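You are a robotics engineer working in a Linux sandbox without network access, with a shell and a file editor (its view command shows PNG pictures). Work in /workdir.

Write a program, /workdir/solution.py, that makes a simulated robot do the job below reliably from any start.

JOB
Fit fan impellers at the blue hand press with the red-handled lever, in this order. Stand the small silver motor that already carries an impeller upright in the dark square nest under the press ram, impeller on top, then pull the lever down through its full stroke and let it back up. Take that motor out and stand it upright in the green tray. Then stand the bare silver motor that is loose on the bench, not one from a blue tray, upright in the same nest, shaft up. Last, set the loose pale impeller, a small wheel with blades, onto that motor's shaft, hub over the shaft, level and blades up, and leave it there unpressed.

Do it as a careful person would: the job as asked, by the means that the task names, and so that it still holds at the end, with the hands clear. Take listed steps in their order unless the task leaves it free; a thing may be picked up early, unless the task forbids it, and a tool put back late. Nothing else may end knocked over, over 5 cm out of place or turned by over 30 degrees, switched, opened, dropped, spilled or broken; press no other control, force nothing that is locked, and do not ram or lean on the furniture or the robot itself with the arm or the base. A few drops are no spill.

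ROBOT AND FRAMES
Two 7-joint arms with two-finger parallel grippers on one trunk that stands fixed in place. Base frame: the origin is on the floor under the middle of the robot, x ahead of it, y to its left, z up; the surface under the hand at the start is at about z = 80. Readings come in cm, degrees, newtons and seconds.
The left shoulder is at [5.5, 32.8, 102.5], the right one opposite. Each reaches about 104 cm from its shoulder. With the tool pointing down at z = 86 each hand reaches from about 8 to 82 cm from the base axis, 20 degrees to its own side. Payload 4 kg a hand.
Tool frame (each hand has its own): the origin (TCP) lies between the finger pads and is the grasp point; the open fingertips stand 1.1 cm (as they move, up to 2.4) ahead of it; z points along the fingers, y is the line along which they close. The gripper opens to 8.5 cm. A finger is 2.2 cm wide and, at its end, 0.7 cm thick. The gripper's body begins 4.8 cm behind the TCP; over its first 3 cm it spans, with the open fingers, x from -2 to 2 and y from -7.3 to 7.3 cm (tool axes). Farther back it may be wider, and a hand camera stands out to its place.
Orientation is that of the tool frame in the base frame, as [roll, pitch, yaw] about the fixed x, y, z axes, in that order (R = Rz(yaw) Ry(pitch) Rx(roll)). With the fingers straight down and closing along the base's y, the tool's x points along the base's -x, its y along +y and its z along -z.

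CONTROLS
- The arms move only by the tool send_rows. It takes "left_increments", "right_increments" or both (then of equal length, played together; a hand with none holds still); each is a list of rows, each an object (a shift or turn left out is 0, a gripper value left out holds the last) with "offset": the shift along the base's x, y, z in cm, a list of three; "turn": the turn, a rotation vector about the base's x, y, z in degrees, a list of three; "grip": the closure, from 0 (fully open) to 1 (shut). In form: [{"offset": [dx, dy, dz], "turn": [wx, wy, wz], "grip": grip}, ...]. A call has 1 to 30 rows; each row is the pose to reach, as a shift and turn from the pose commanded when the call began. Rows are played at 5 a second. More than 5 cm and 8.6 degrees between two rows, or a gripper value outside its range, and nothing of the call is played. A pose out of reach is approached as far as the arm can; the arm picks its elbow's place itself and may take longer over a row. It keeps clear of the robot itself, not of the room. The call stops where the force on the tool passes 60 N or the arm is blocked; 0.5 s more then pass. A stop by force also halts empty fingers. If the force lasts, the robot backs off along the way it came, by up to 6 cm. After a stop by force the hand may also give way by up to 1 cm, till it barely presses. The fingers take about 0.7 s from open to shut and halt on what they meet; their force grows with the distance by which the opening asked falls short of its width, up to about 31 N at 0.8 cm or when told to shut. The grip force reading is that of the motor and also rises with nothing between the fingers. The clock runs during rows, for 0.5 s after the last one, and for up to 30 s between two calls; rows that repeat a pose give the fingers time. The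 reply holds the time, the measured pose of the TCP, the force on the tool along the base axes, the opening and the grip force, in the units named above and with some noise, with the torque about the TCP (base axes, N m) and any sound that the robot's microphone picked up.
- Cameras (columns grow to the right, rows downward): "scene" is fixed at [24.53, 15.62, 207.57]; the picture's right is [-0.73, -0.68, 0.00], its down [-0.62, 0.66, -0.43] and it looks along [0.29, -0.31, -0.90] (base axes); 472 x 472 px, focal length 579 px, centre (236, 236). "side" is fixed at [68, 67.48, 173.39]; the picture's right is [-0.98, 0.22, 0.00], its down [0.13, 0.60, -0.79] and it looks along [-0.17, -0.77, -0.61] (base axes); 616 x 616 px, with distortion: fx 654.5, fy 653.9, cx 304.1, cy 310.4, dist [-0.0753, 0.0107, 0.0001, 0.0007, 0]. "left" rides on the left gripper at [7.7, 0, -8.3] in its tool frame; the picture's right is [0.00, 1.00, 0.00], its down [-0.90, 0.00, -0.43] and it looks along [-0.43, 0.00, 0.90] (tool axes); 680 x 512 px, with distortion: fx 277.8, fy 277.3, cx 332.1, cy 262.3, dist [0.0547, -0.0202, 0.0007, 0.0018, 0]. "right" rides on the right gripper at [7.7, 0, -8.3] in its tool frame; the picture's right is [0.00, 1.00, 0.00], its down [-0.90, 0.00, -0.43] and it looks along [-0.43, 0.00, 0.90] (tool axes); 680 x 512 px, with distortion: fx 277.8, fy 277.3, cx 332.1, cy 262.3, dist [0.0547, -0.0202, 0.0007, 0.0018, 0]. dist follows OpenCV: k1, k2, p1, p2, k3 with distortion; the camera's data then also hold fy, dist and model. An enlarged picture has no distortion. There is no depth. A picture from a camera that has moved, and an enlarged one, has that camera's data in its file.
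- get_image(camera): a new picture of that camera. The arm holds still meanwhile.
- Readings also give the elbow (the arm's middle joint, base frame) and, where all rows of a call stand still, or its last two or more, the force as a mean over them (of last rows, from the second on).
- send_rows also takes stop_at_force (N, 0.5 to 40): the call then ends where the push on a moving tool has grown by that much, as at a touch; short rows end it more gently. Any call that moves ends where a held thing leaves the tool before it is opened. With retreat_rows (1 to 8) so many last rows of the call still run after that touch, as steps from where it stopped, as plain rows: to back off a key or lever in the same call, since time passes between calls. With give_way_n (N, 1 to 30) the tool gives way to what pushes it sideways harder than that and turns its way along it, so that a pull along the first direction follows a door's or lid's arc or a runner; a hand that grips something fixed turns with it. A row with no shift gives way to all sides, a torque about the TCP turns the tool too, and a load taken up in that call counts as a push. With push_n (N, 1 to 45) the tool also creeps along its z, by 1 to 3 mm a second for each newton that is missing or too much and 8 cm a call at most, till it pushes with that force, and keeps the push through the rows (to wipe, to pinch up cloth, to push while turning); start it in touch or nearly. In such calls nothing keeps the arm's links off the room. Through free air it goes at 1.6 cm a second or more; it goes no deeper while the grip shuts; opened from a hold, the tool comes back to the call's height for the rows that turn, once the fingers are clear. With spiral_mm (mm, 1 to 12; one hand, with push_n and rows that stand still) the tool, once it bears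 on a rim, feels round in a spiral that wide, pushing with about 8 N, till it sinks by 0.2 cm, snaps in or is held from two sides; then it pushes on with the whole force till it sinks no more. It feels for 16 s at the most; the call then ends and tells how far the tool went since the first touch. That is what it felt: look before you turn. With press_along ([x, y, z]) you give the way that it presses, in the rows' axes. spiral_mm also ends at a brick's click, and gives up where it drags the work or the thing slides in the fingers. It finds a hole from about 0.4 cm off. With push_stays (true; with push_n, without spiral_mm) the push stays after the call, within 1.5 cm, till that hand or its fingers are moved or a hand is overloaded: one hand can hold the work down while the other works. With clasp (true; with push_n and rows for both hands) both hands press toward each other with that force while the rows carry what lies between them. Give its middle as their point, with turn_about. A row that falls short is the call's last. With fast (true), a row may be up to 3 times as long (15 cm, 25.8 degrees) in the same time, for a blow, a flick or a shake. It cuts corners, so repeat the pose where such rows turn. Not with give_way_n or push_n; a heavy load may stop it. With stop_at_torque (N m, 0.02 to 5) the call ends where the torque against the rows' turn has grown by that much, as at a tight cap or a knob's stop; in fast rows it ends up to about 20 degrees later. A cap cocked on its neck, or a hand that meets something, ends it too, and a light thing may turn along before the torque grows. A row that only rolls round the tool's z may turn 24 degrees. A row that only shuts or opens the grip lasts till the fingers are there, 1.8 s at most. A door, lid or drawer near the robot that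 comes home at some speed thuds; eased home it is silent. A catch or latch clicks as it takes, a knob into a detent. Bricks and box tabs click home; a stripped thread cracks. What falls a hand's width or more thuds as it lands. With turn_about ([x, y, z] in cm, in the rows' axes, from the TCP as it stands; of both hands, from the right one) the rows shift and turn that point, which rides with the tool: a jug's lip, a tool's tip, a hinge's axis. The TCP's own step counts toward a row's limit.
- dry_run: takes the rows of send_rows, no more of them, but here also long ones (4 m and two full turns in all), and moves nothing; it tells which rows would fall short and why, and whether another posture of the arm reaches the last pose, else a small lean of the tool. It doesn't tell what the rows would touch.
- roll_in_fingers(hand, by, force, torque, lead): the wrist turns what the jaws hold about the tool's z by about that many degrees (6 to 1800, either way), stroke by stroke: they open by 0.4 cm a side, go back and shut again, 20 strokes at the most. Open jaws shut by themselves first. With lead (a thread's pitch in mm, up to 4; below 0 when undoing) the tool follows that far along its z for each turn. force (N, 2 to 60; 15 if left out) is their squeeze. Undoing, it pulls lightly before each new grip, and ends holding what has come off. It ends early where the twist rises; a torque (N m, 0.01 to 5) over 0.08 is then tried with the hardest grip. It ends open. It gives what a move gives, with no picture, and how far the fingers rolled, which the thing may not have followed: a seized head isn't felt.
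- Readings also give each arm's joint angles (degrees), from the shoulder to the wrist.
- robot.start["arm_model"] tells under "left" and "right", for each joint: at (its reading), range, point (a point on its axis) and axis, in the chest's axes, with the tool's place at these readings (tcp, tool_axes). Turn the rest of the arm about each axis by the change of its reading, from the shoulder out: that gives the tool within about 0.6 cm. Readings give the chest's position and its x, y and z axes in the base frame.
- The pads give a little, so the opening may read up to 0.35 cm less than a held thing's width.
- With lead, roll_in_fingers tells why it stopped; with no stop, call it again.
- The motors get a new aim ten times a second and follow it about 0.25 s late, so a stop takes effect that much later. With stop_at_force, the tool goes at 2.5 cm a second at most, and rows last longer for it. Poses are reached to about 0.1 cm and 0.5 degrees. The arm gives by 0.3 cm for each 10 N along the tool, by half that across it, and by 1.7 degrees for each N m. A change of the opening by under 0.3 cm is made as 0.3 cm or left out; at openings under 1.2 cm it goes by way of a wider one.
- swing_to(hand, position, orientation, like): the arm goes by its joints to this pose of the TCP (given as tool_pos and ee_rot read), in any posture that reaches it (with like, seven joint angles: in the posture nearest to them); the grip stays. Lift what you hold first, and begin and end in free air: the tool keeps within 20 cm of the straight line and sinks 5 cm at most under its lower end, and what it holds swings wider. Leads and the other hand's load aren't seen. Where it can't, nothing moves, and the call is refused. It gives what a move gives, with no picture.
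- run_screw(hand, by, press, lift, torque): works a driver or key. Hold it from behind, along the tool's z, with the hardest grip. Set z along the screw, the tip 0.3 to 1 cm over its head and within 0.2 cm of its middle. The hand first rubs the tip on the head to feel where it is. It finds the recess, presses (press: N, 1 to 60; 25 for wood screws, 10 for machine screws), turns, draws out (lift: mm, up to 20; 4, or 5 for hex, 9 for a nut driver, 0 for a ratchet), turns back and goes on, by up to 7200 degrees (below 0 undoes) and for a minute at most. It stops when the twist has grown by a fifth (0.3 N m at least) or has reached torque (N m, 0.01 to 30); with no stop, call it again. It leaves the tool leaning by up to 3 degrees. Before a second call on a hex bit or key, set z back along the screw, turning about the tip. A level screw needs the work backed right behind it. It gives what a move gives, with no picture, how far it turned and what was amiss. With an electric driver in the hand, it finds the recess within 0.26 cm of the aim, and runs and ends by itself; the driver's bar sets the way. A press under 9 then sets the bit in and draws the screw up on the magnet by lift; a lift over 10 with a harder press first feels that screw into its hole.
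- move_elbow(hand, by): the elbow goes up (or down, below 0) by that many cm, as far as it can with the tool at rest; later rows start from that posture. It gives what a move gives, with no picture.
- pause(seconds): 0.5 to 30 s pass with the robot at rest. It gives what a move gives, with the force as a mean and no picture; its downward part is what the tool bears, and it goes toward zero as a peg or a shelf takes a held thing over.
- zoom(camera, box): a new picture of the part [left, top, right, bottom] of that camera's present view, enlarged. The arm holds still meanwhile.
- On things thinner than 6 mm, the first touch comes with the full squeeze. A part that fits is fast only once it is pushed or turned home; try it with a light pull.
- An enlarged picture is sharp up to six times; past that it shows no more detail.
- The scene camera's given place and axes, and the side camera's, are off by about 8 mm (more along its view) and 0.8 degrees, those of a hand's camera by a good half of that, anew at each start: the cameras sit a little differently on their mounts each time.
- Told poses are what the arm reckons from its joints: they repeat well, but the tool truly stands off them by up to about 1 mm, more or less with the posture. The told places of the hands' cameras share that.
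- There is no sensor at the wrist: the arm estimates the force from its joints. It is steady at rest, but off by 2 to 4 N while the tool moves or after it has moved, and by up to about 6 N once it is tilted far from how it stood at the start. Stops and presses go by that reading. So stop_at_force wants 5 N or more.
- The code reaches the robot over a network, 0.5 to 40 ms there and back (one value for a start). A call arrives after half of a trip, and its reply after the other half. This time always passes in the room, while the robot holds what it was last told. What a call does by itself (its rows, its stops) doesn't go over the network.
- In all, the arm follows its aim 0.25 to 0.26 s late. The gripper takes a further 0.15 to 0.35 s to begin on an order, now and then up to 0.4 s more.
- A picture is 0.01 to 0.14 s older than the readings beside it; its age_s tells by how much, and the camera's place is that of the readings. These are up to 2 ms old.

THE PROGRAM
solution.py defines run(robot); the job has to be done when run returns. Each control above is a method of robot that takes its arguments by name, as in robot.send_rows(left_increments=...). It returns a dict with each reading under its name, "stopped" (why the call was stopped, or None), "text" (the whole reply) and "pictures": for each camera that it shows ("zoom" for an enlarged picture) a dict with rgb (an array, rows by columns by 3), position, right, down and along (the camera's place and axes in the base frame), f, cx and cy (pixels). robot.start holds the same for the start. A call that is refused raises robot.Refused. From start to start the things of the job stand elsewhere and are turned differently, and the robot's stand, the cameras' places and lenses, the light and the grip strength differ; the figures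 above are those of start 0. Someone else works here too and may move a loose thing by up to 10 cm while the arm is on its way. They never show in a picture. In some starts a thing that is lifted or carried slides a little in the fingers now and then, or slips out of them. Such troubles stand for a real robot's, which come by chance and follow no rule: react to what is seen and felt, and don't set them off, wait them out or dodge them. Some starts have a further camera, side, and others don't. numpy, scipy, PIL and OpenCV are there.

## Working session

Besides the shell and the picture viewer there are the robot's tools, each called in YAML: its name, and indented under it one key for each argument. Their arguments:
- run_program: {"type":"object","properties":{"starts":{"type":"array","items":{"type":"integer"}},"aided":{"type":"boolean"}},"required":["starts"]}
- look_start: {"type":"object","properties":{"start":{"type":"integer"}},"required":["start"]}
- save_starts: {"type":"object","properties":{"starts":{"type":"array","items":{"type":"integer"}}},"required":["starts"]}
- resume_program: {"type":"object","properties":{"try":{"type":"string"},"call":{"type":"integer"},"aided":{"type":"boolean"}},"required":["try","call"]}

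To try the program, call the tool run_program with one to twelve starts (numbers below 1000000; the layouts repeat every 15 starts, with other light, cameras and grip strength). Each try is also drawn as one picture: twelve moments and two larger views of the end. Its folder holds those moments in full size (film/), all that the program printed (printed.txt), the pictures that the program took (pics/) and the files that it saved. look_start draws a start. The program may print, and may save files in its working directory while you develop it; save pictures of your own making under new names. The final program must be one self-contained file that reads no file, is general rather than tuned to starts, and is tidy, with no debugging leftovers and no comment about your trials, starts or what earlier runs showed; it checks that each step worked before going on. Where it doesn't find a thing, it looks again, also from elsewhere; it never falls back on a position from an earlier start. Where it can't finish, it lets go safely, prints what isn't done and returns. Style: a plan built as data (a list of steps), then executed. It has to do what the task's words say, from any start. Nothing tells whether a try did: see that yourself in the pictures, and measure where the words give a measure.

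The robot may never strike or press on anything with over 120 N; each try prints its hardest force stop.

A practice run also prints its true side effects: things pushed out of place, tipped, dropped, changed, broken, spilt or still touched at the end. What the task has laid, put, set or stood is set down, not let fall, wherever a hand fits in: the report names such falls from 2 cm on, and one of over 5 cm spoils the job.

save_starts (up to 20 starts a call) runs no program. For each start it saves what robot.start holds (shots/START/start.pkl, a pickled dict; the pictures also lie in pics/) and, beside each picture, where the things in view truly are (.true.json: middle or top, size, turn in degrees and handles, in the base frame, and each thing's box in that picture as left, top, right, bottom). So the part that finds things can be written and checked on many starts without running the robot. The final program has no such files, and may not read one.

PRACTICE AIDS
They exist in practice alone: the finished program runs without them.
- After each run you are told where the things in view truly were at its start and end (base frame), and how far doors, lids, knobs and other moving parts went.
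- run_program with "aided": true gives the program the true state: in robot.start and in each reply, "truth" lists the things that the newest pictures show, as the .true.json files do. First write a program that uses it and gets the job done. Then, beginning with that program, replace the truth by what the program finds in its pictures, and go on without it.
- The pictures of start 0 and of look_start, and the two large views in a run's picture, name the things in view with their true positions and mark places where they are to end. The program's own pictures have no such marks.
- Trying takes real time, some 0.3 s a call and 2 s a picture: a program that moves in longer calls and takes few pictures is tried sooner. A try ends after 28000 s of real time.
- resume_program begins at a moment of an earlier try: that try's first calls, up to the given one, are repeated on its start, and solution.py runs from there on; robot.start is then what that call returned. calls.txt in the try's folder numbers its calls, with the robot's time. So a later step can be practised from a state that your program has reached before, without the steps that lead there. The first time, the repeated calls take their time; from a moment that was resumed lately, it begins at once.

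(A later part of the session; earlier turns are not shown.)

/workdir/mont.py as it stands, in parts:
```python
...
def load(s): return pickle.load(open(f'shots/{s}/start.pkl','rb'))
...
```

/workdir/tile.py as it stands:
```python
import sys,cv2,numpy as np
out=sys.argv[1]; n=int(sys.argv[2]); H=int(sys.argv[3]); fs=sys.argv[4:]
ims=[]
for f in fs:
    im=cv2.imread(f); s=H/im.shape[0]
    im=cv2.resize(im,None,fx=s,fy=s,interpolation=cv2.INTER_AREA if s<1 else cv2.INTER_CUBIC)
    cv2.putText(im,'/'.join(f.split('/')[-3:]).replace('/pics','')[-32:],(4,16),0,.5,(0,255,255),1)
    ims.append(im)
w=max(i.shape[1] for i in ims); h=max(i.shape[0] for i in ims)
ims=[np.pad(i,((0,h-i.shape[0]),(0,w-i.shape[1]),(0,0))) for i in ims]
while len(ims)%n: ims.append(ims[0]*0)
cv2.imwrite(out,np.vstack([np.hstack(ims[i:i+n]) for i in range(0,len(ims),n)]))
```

View /workdir/v/t.png

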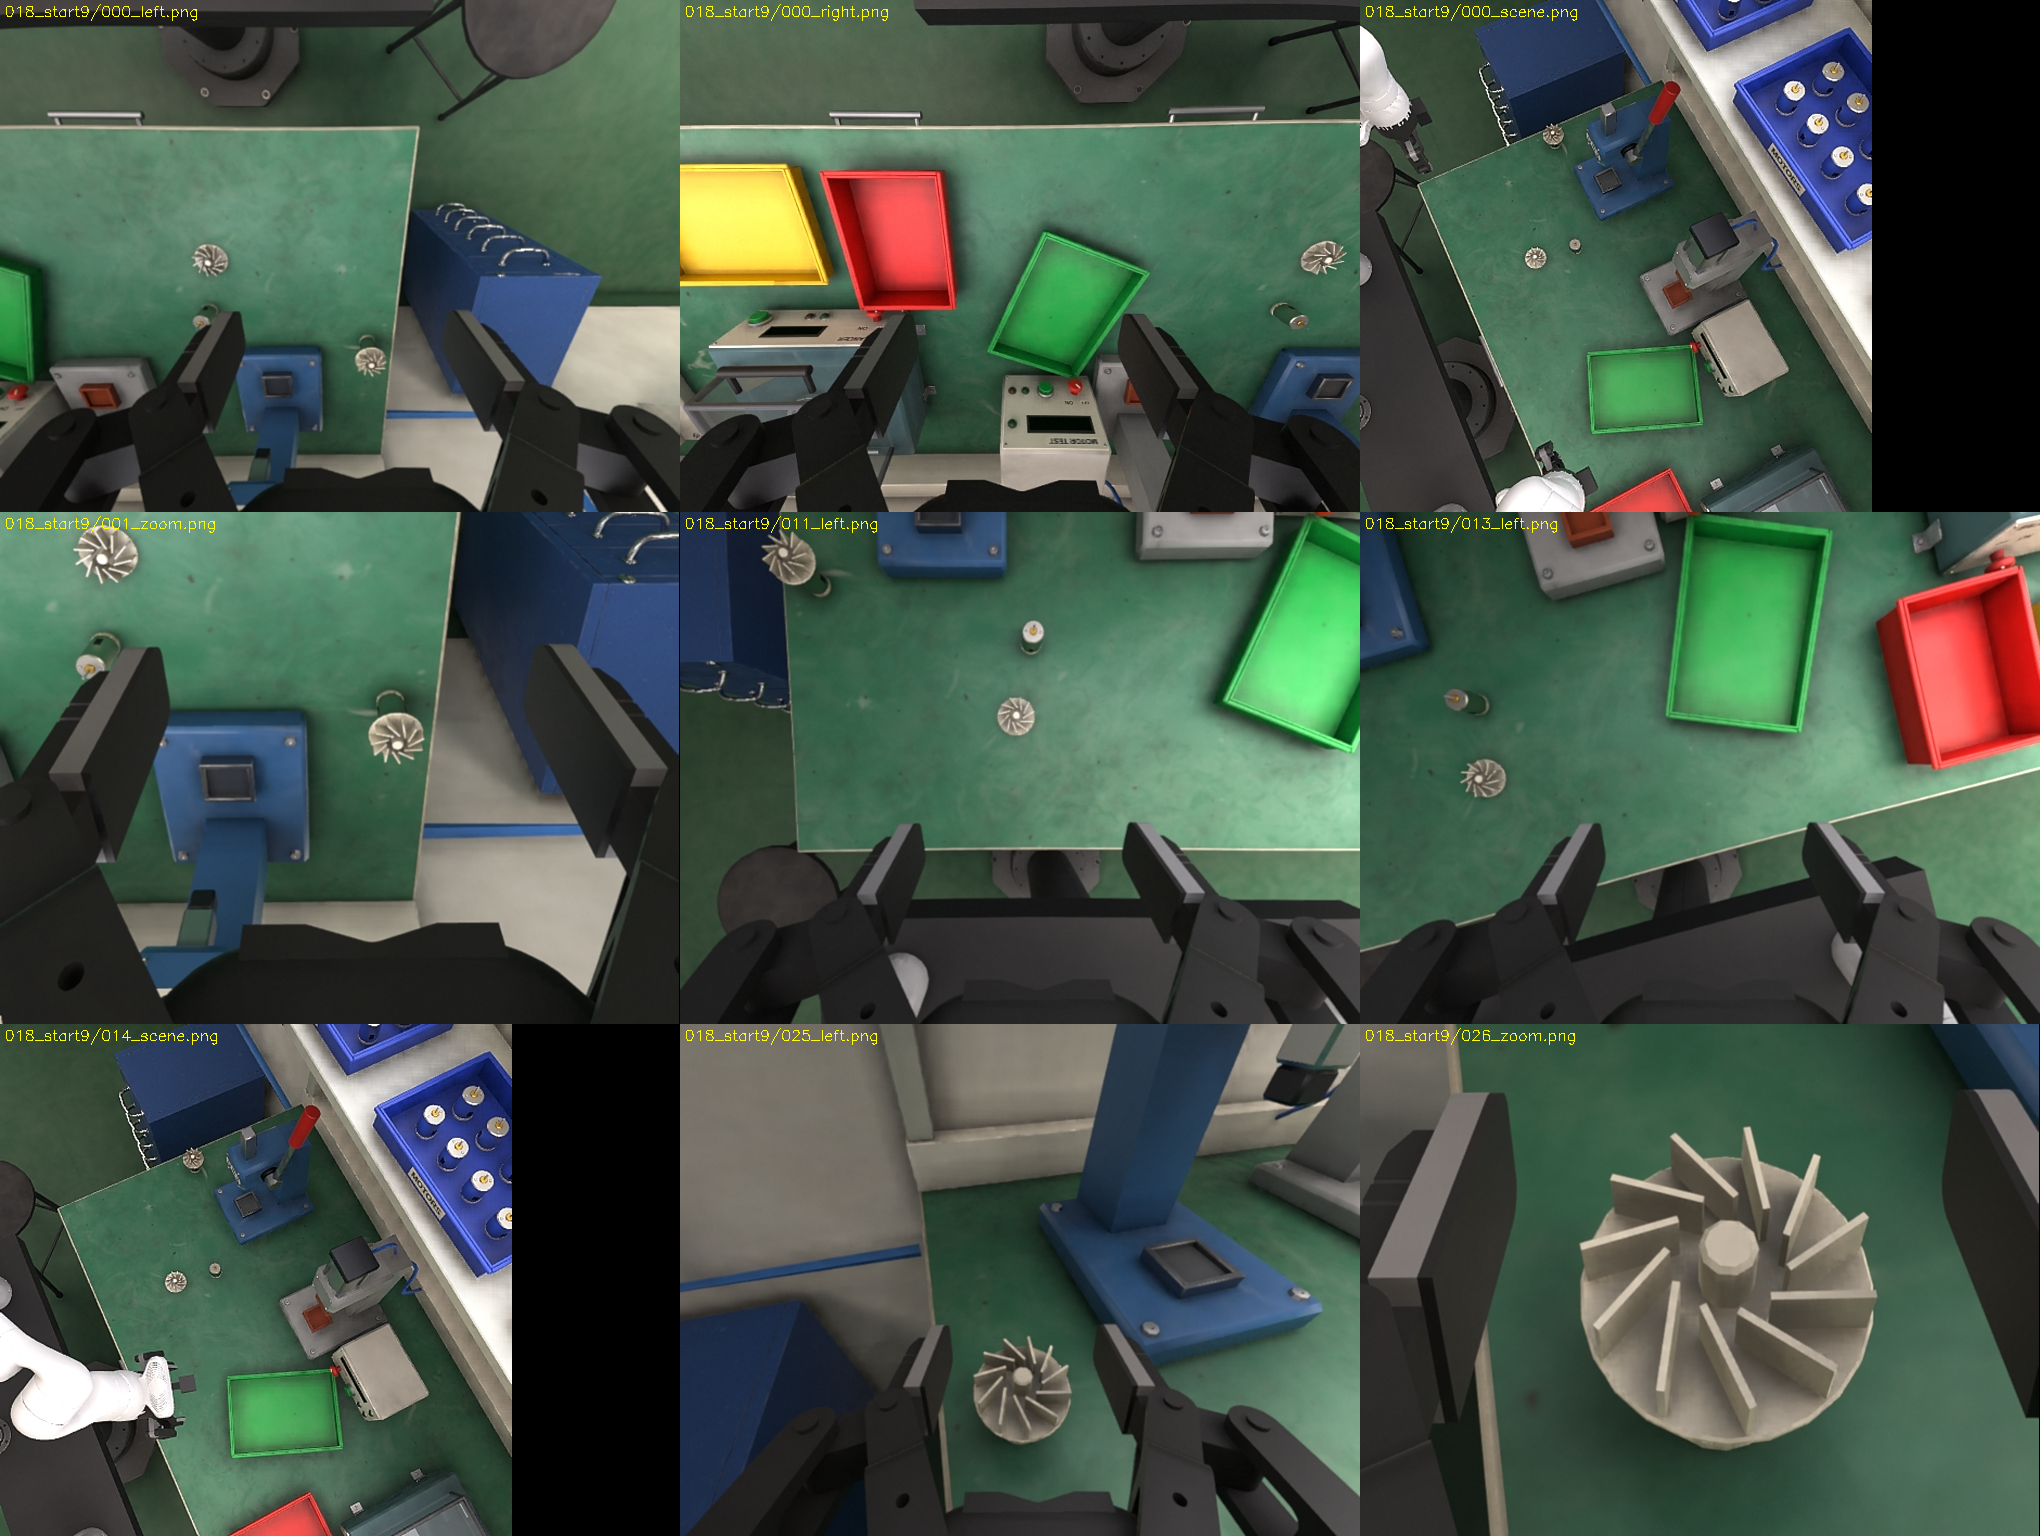

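View /workdir/v/t2.png

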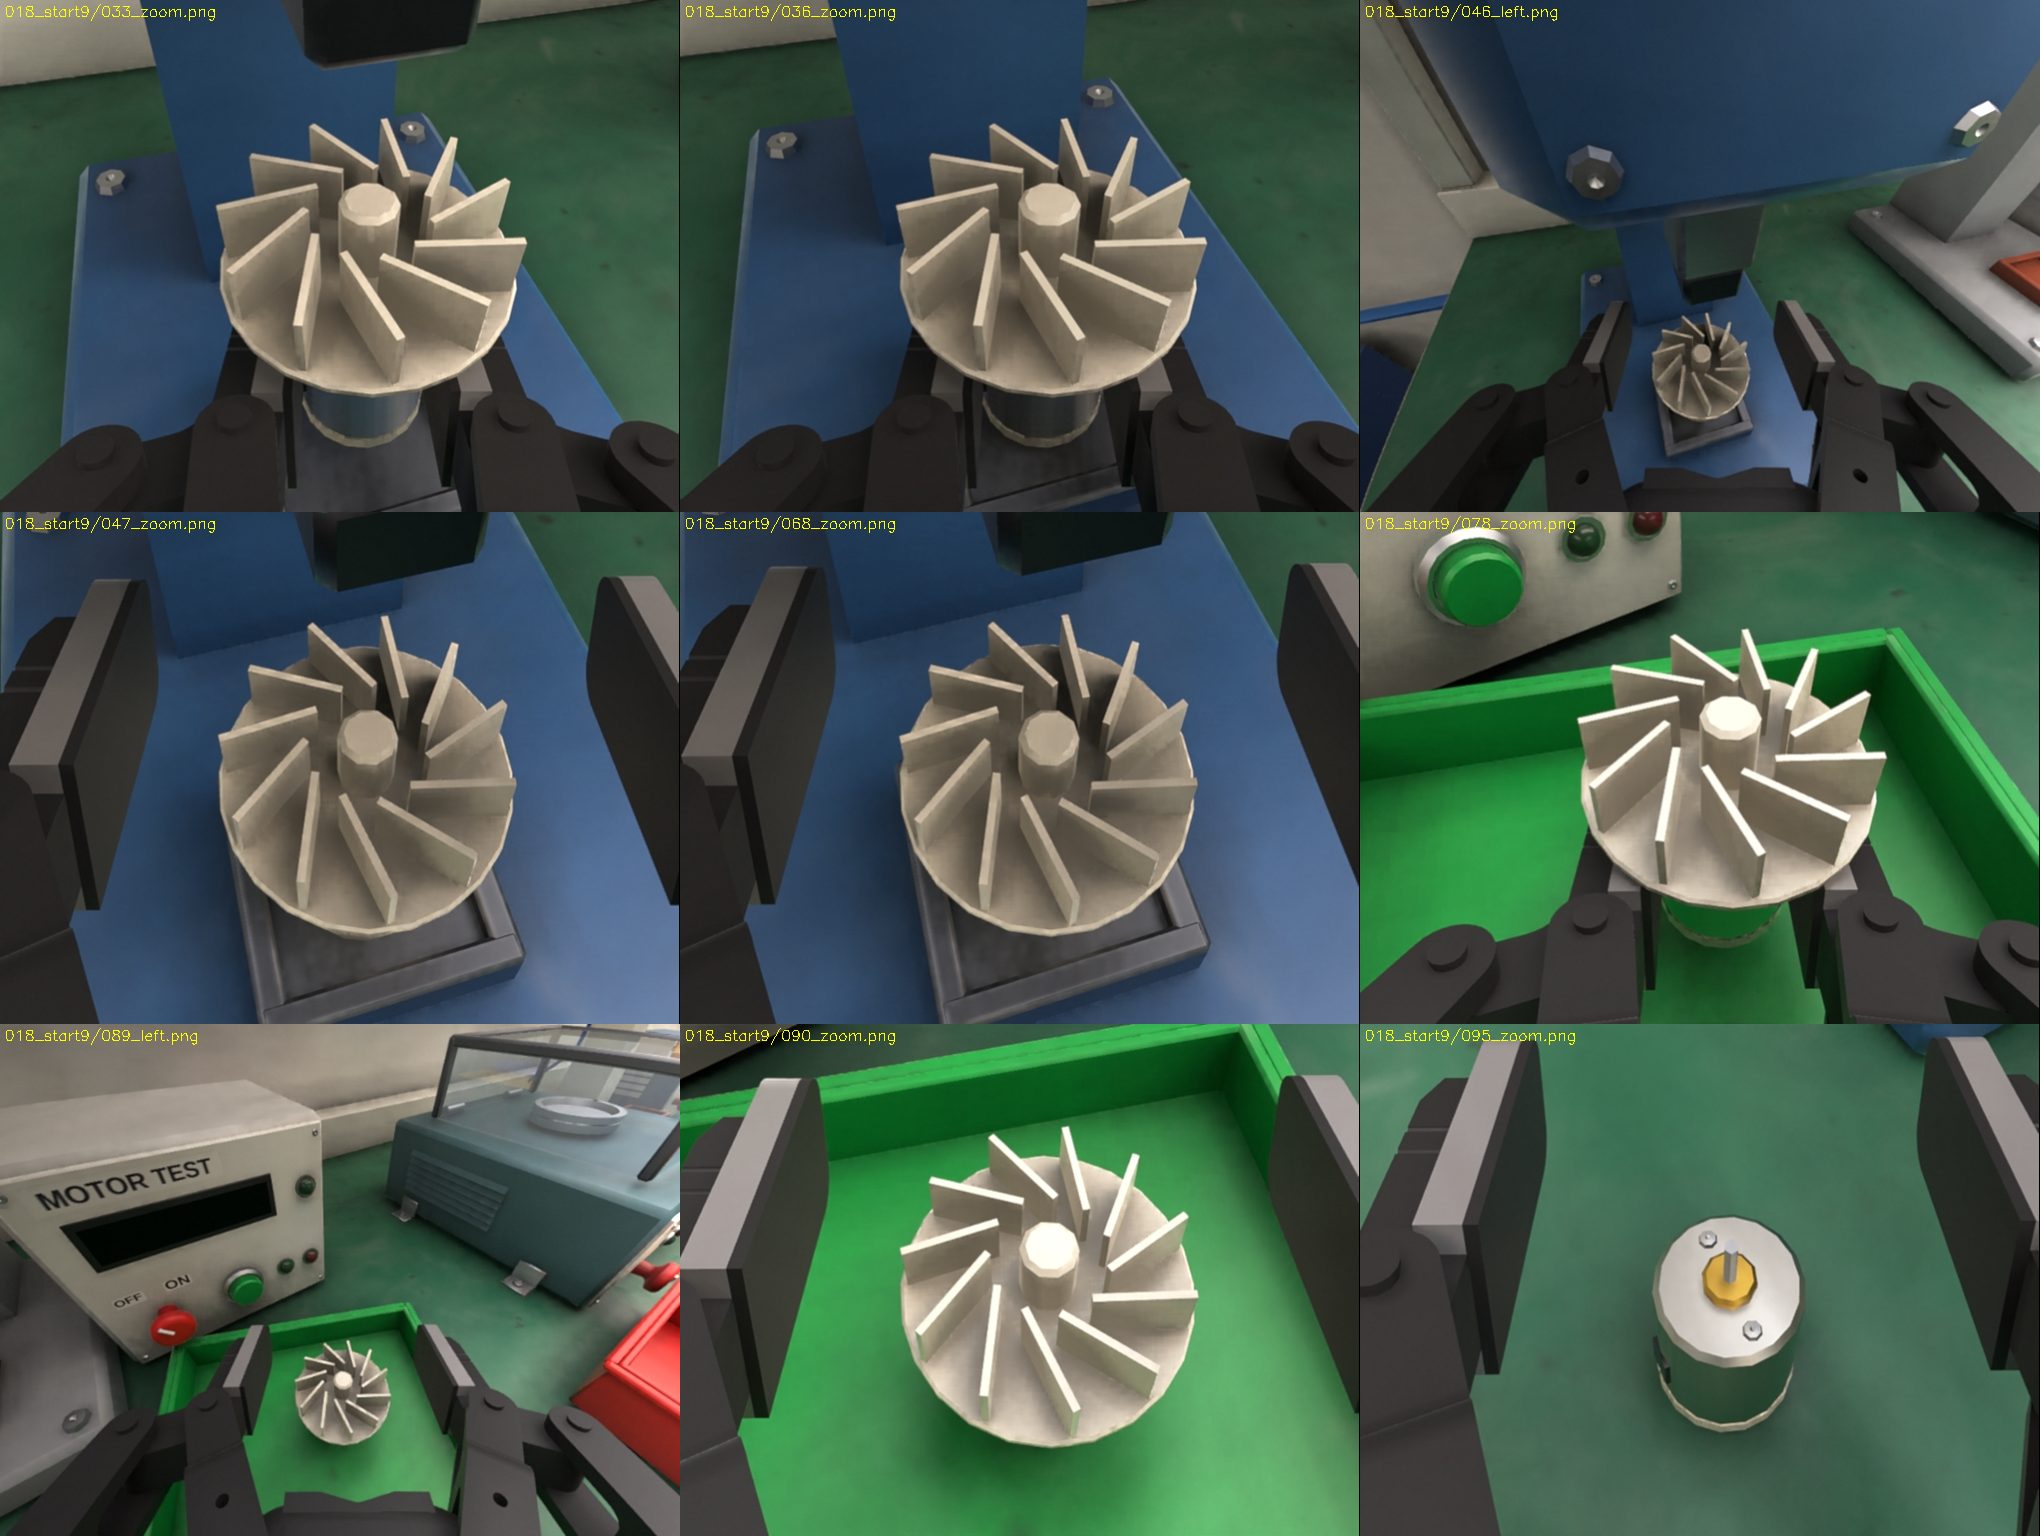

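View /workdir/v/t3.png

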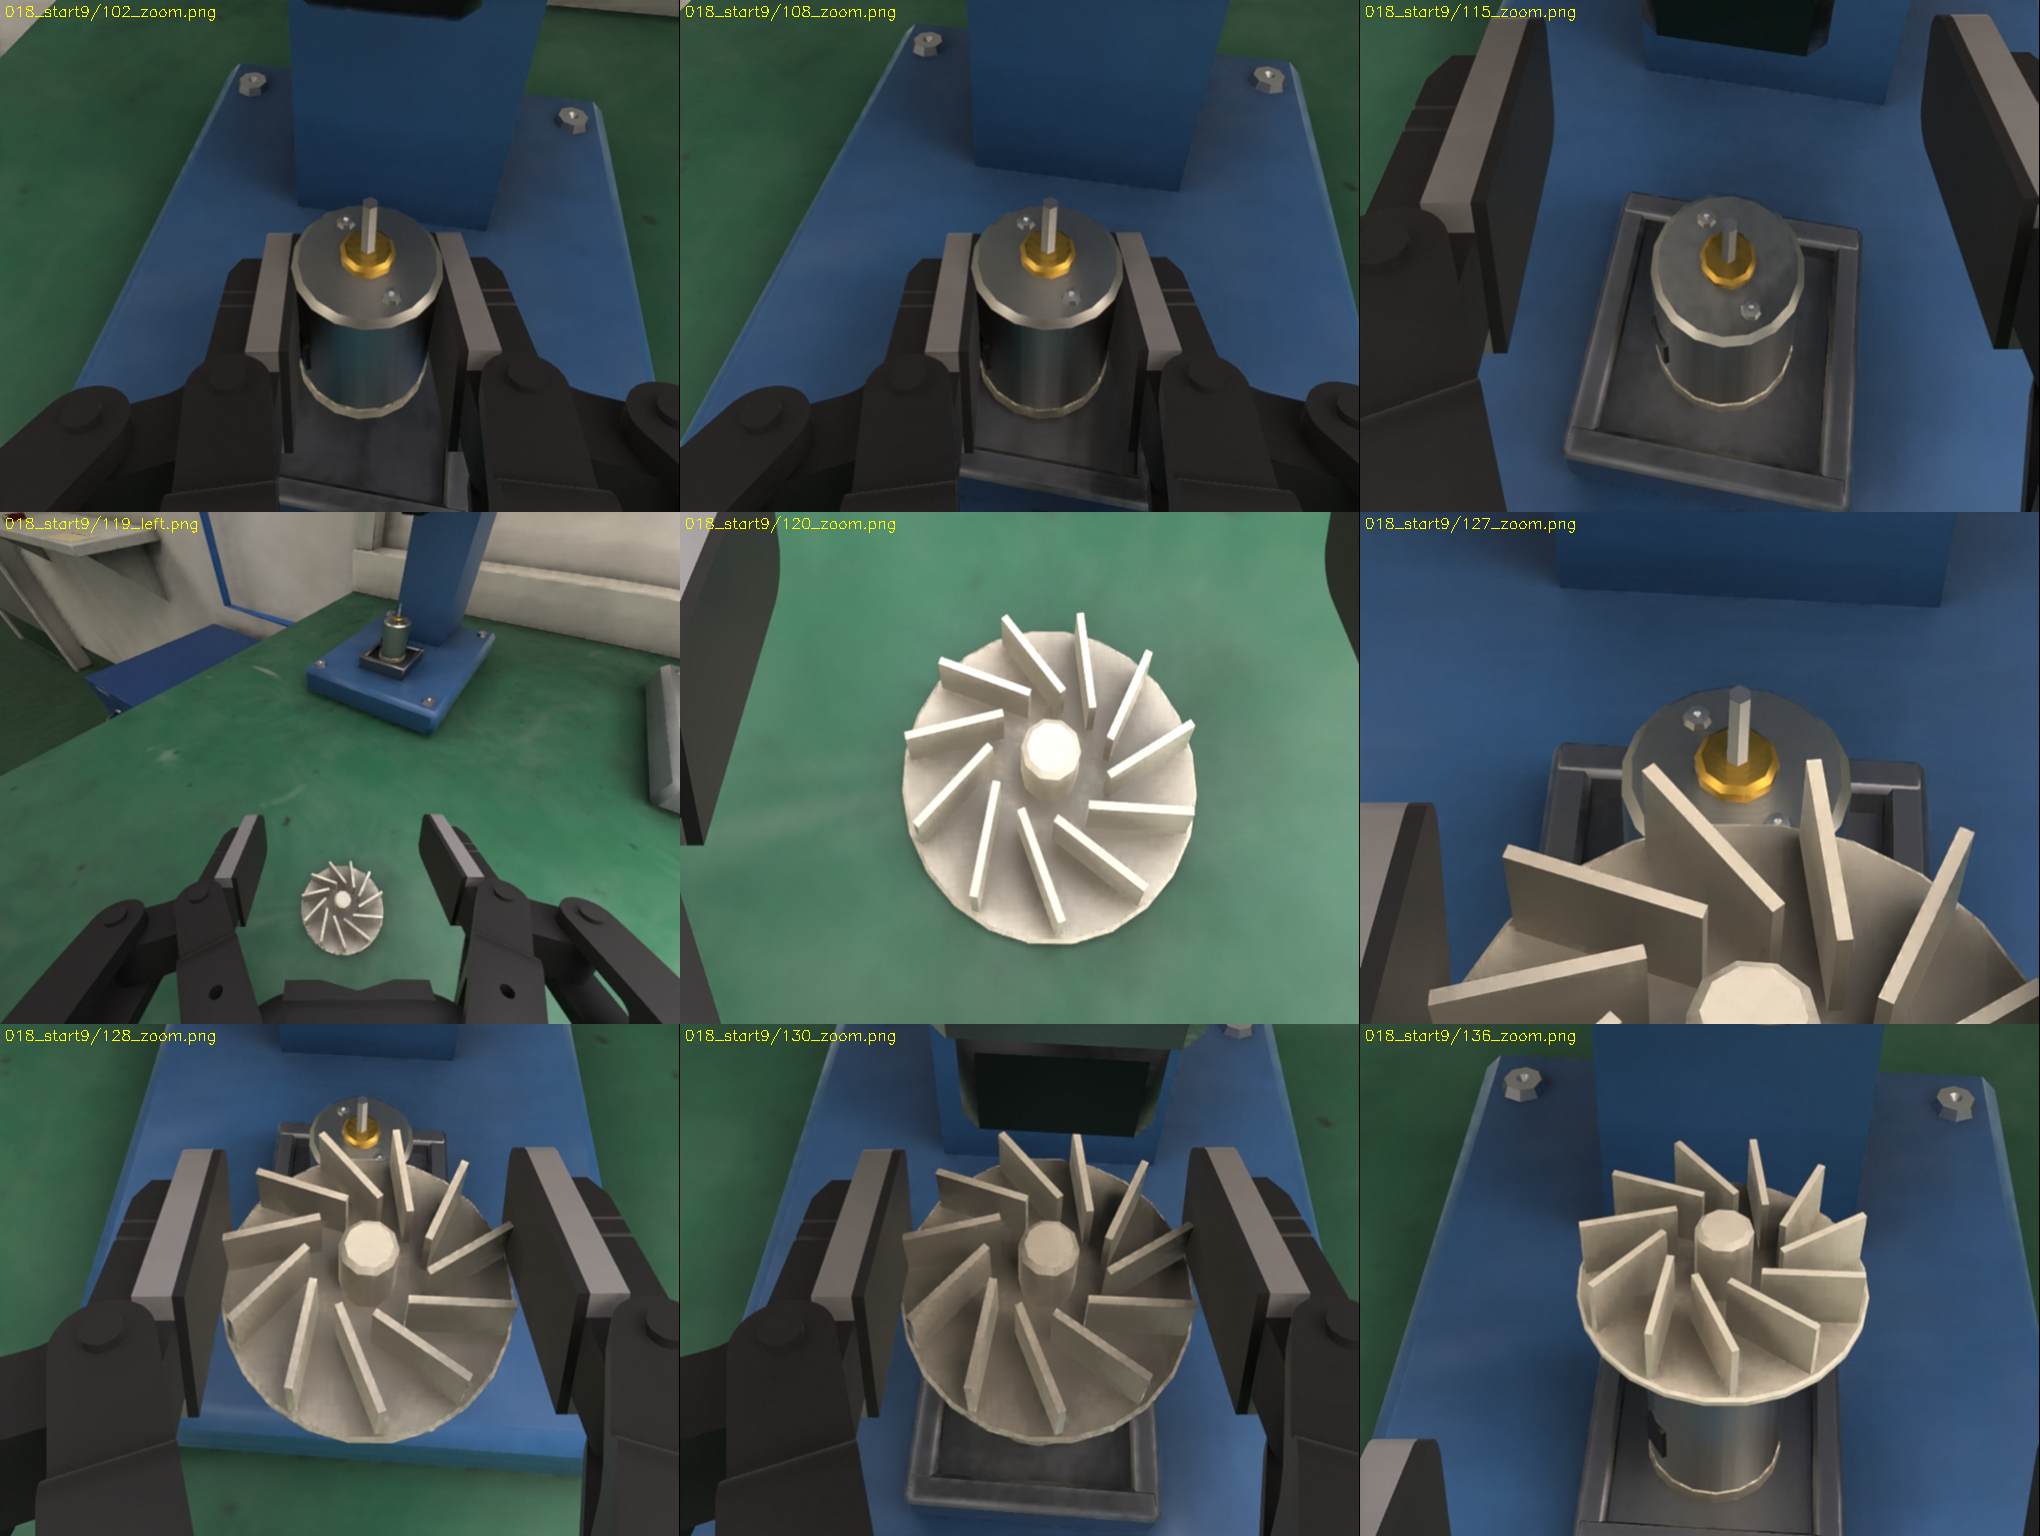

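```bash
cd /workdir; python - <<'E'
import json,glob
L=json.load(open('runs/018_start9/log.json'))
print(len(L),[l['tag'] for l in L])
for t in L[3]['truth']: print(t)
print(open('runs/018_start9/pics/026_zoom.json').read()); print(open('runs/018_start9/pics/025_left.json').read())
for s in range(15):
    d={}
    for f in glob.glob(f'shots/{s}/pics/*.true.json'):
        T=json.load(open(f)); T=T if isinstance(T,list) else T.get('things',T)
        for t in T: d[t['name']]=t
    g=lambda n:(d[n].get('centre') or d[n].get('top'))[:2]+[d[n].get('yaw')] if n in d else None
    print(s,g('arbor press nest'),'T',g('passed tray'),'A',g('motor with loose impeller'),'B',g('untested small motor'),'I',g('unchecked impeller'))
E
ls shots
```

```text
34 ['survey', 'survey', 'wide', 'hover', 'held', 'held', 'held', 'held', 'wide', 'hover', 'wide', 'hover', 'held', 'held', 'held', 'held', 'held', 'wide', 'hover', 'wide', 'hover', 'held', 'held', 'held', 'held', 'wide', 'hover', 'wide', 'hover', 'held', 'held', 'held', 'wide', 'hover']
{'name': 'motor with loose impeller', 'centre': [65.9, 39.8, 82.6], 'size': [2.8, 2.8, 5.3], 'yaw': 89.0, 'tilt': 0, 'foot_top_z': [80.0, 85.3]}
{'name': 'arbor press nest', 'top': [73.0, 23.0, 83.8], 'size': [4.2, 4.2], 'yaw': -90.0}
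{'name': 'arbor press lever', 'centre': [79.5, 17.0, 116.3], 'handles': [[81.3, 17.0, 122.1]], 'moves': 'turns', 'axis': [0.0, -1.0, 0.0], 'pivot': [76.0, 17.0, 104.9], 'now': -0.0, 'shut_open': [0.0, 100.0]}
{'name': 'passed tray', 'top': [58.1, -25.7, 80.4], 'size': [22.8, 15.8], 'yaw': -22.0}
{'name': 'untested small motor', 'centre': [58.6, 11.6, 82.6], 'size': [2.8, 2.8, 5.3], 'yaw': 174.0, 'tilt': 0, 'foot_top_z': [80.0, 85.3]}
{'name': 'unchecked impeller', 'centre': [48.7, 13.7, 80.8], 'size': [5.2, 5.2, 1.6], 'yaw': 11.0, 'tilt': 0, 'foot_top_z': [80.0, 81.5]}
{'name': 'impeller', 'centre': [65.9, 39.8, 85.5], 'moves': 'slides', 'axis': [0.0, 0.0, -1.0], 'now': 0.0, 'shut_open': [0.0, 0.5]}
{'name': 'arbor press ram', 'centre': [73.0, 23.0, 106.5], 'moves': 'slides', 'axis': [0.0, 0.0, -1.0], 'now': -0.0, 'shut_open': [0.0, 6.0]}
{'name': 'to check tray', 'centre': [43.0, -75.3, 81.5], 'size': [24.0, 17.0, 3.0], 'yaw': -90.0, 'tilt': 0, 'foot_top_z': [80.0, 83.0]}
{'name': 'motor reject tray', 'centre': [45.0, -50.3, 82.5], 'size': [20.0, 14.0, 5.0], 'yaw': 0.0, 'tilt': 0, 'foot_top_z': [80.0, 85.0]}
{"position": [59.67, 41.63, 99.42], "right": [-0.2596, -0.9657, 0.0015], "down": [-0.689, 0.1841, -0.7009], "along": [0.6766, -0.183, -0.7132], "f": 850.9, "cx": 337.9, "cy": -50.1, "age_s": 0.037}
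{"position": [59.67, 41.63, 99.42], "right": [-0.2596, -0.9657, 0.0015], "down": [-0.689, 0.1841, -0.7009], "along": [0.6766, -0.183, -0.7132], "f": 277.8, "cx": 332.1, "cy": 262.3, "fy": 277.3, "dist": [0.0547, -0.0202, 0.0007, 0.0018, 0], "model": "radial", "age_s": 0.027}
0 [68.0, 3.0, -90.0] T [49.2, -45.5, -92.0] A [56.9, 0.5, 3.0] B [47.2, -18.0, 145.0] I [40.6, -13.8, 82.0]
1 [68.0, 8.0, -90.0] T [37.9, -22.1, 90.0] A [65.6, 19.3, 137.0] B [51.5, 6.1, 90.0] I [39.9, -3.9, -77.0]
2 [68.0, 3.0, -90.0] T [50.0, -42.3, -102.0] A [56.8, 9.9, 165.0] B [64.5, -7.0, 7.0] I [50.0, -22.0, -64.0]
3 [68.0, 8.0, -90.0] T [39.9, -24.6, -136.0] A [51.6, 8.8, -58.0] B [44.6, 20.5, 142.0] I [45.3, -3.3, 5.0]
4 [68.0, 8.0, -90.0] T [35.1, -25.1, 153.0] A [59.3, 27.4, 174.0] B [43.4, -8.0, -25.0] I [50.0, -0.7, 171.0]
5 [73.0, 13.0, -90.0] T [36.9, -6.4, 83.0] A [60.0, 19.8, -91.0] B [40.8, 12.5, 114.0] I [54.9, -0.2, 118.0]
6 [68.0, 8.0, -90.0] T [43.4, -40.5, -118.0] A [55.2, 13.2, -124.0] B [45.5, -2.4, 126.0] I [44.8, -15.0, -134.0]
7 [73.0, 13.0, -90.0] T [43.7, -15.3, 135.0] A [59.3, 14.0, 149.0] B [66.4, -2.2, -148.0] I [46.5, 4.6, -154.0]
8 [78.0, 8.0, -90.0] T [45.7, -22.9, 111.0] A [56.9, 25.3, 25.0] B [66.0, -7.3, -16.0] I [49.9, -2.2, -107.0]
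9 [73.0, 23.0, -90.0] T [58.1, -25.7, -22.0] A [65.9, 39.8, 89.0] B [58.6, 11.6, 174.0] I [48.7, 13.7, 11.0]
10 [68.0, 8.0, -90.0] T [49.6, -43.7, -164.0] A [53.3, 8.0, 56.0] B [34.4, -13.2, -100.0] I [51.3, -14.2, 22.0]
11 [68.0, 8.0, -90.0] T [39.5, -21.6, 87.0] A [54.9, 22.8, 72.0] B [54.5, 16.0, -14.0] I [40.7, -1.4, 124.0]
12 [68.0, 13.0, -90.0] T [41.3, -24.1, -95.0] A [48.7, 25.9, 24.0] B [51.1, 32.9, -143.0] I [41.4, -5.9, -26.0]
13 [78.0, 18.0, -90.0] T [46.5, -20.0, -168.0] A [69.9, 17.5, 60.0] B [63.2, 6.7, -164.0] I [54.9, 1.1, 97.0]
14 [83.0, 13.0, -90.0] T [57.6, -26.4, 14.0] A [66.6, 20.7, -122.0] B [54.6, 21.7, 120.0] I [54.6, -9.0, 91.0]
0
1
10
11
12
13
14
2
3
4
5
6
7
8
9
```

```bash
cd /workdir; python tile.py v/t.png 4 380 $(for r in 017_start1 017_start14 017_start2 018_start0 018_start12 018_start13 018_start3 018_start8; do ls runs/$r/pics/0[01]*_left.png | sed -n 2,3p; done)
```

```text
(no output)
```

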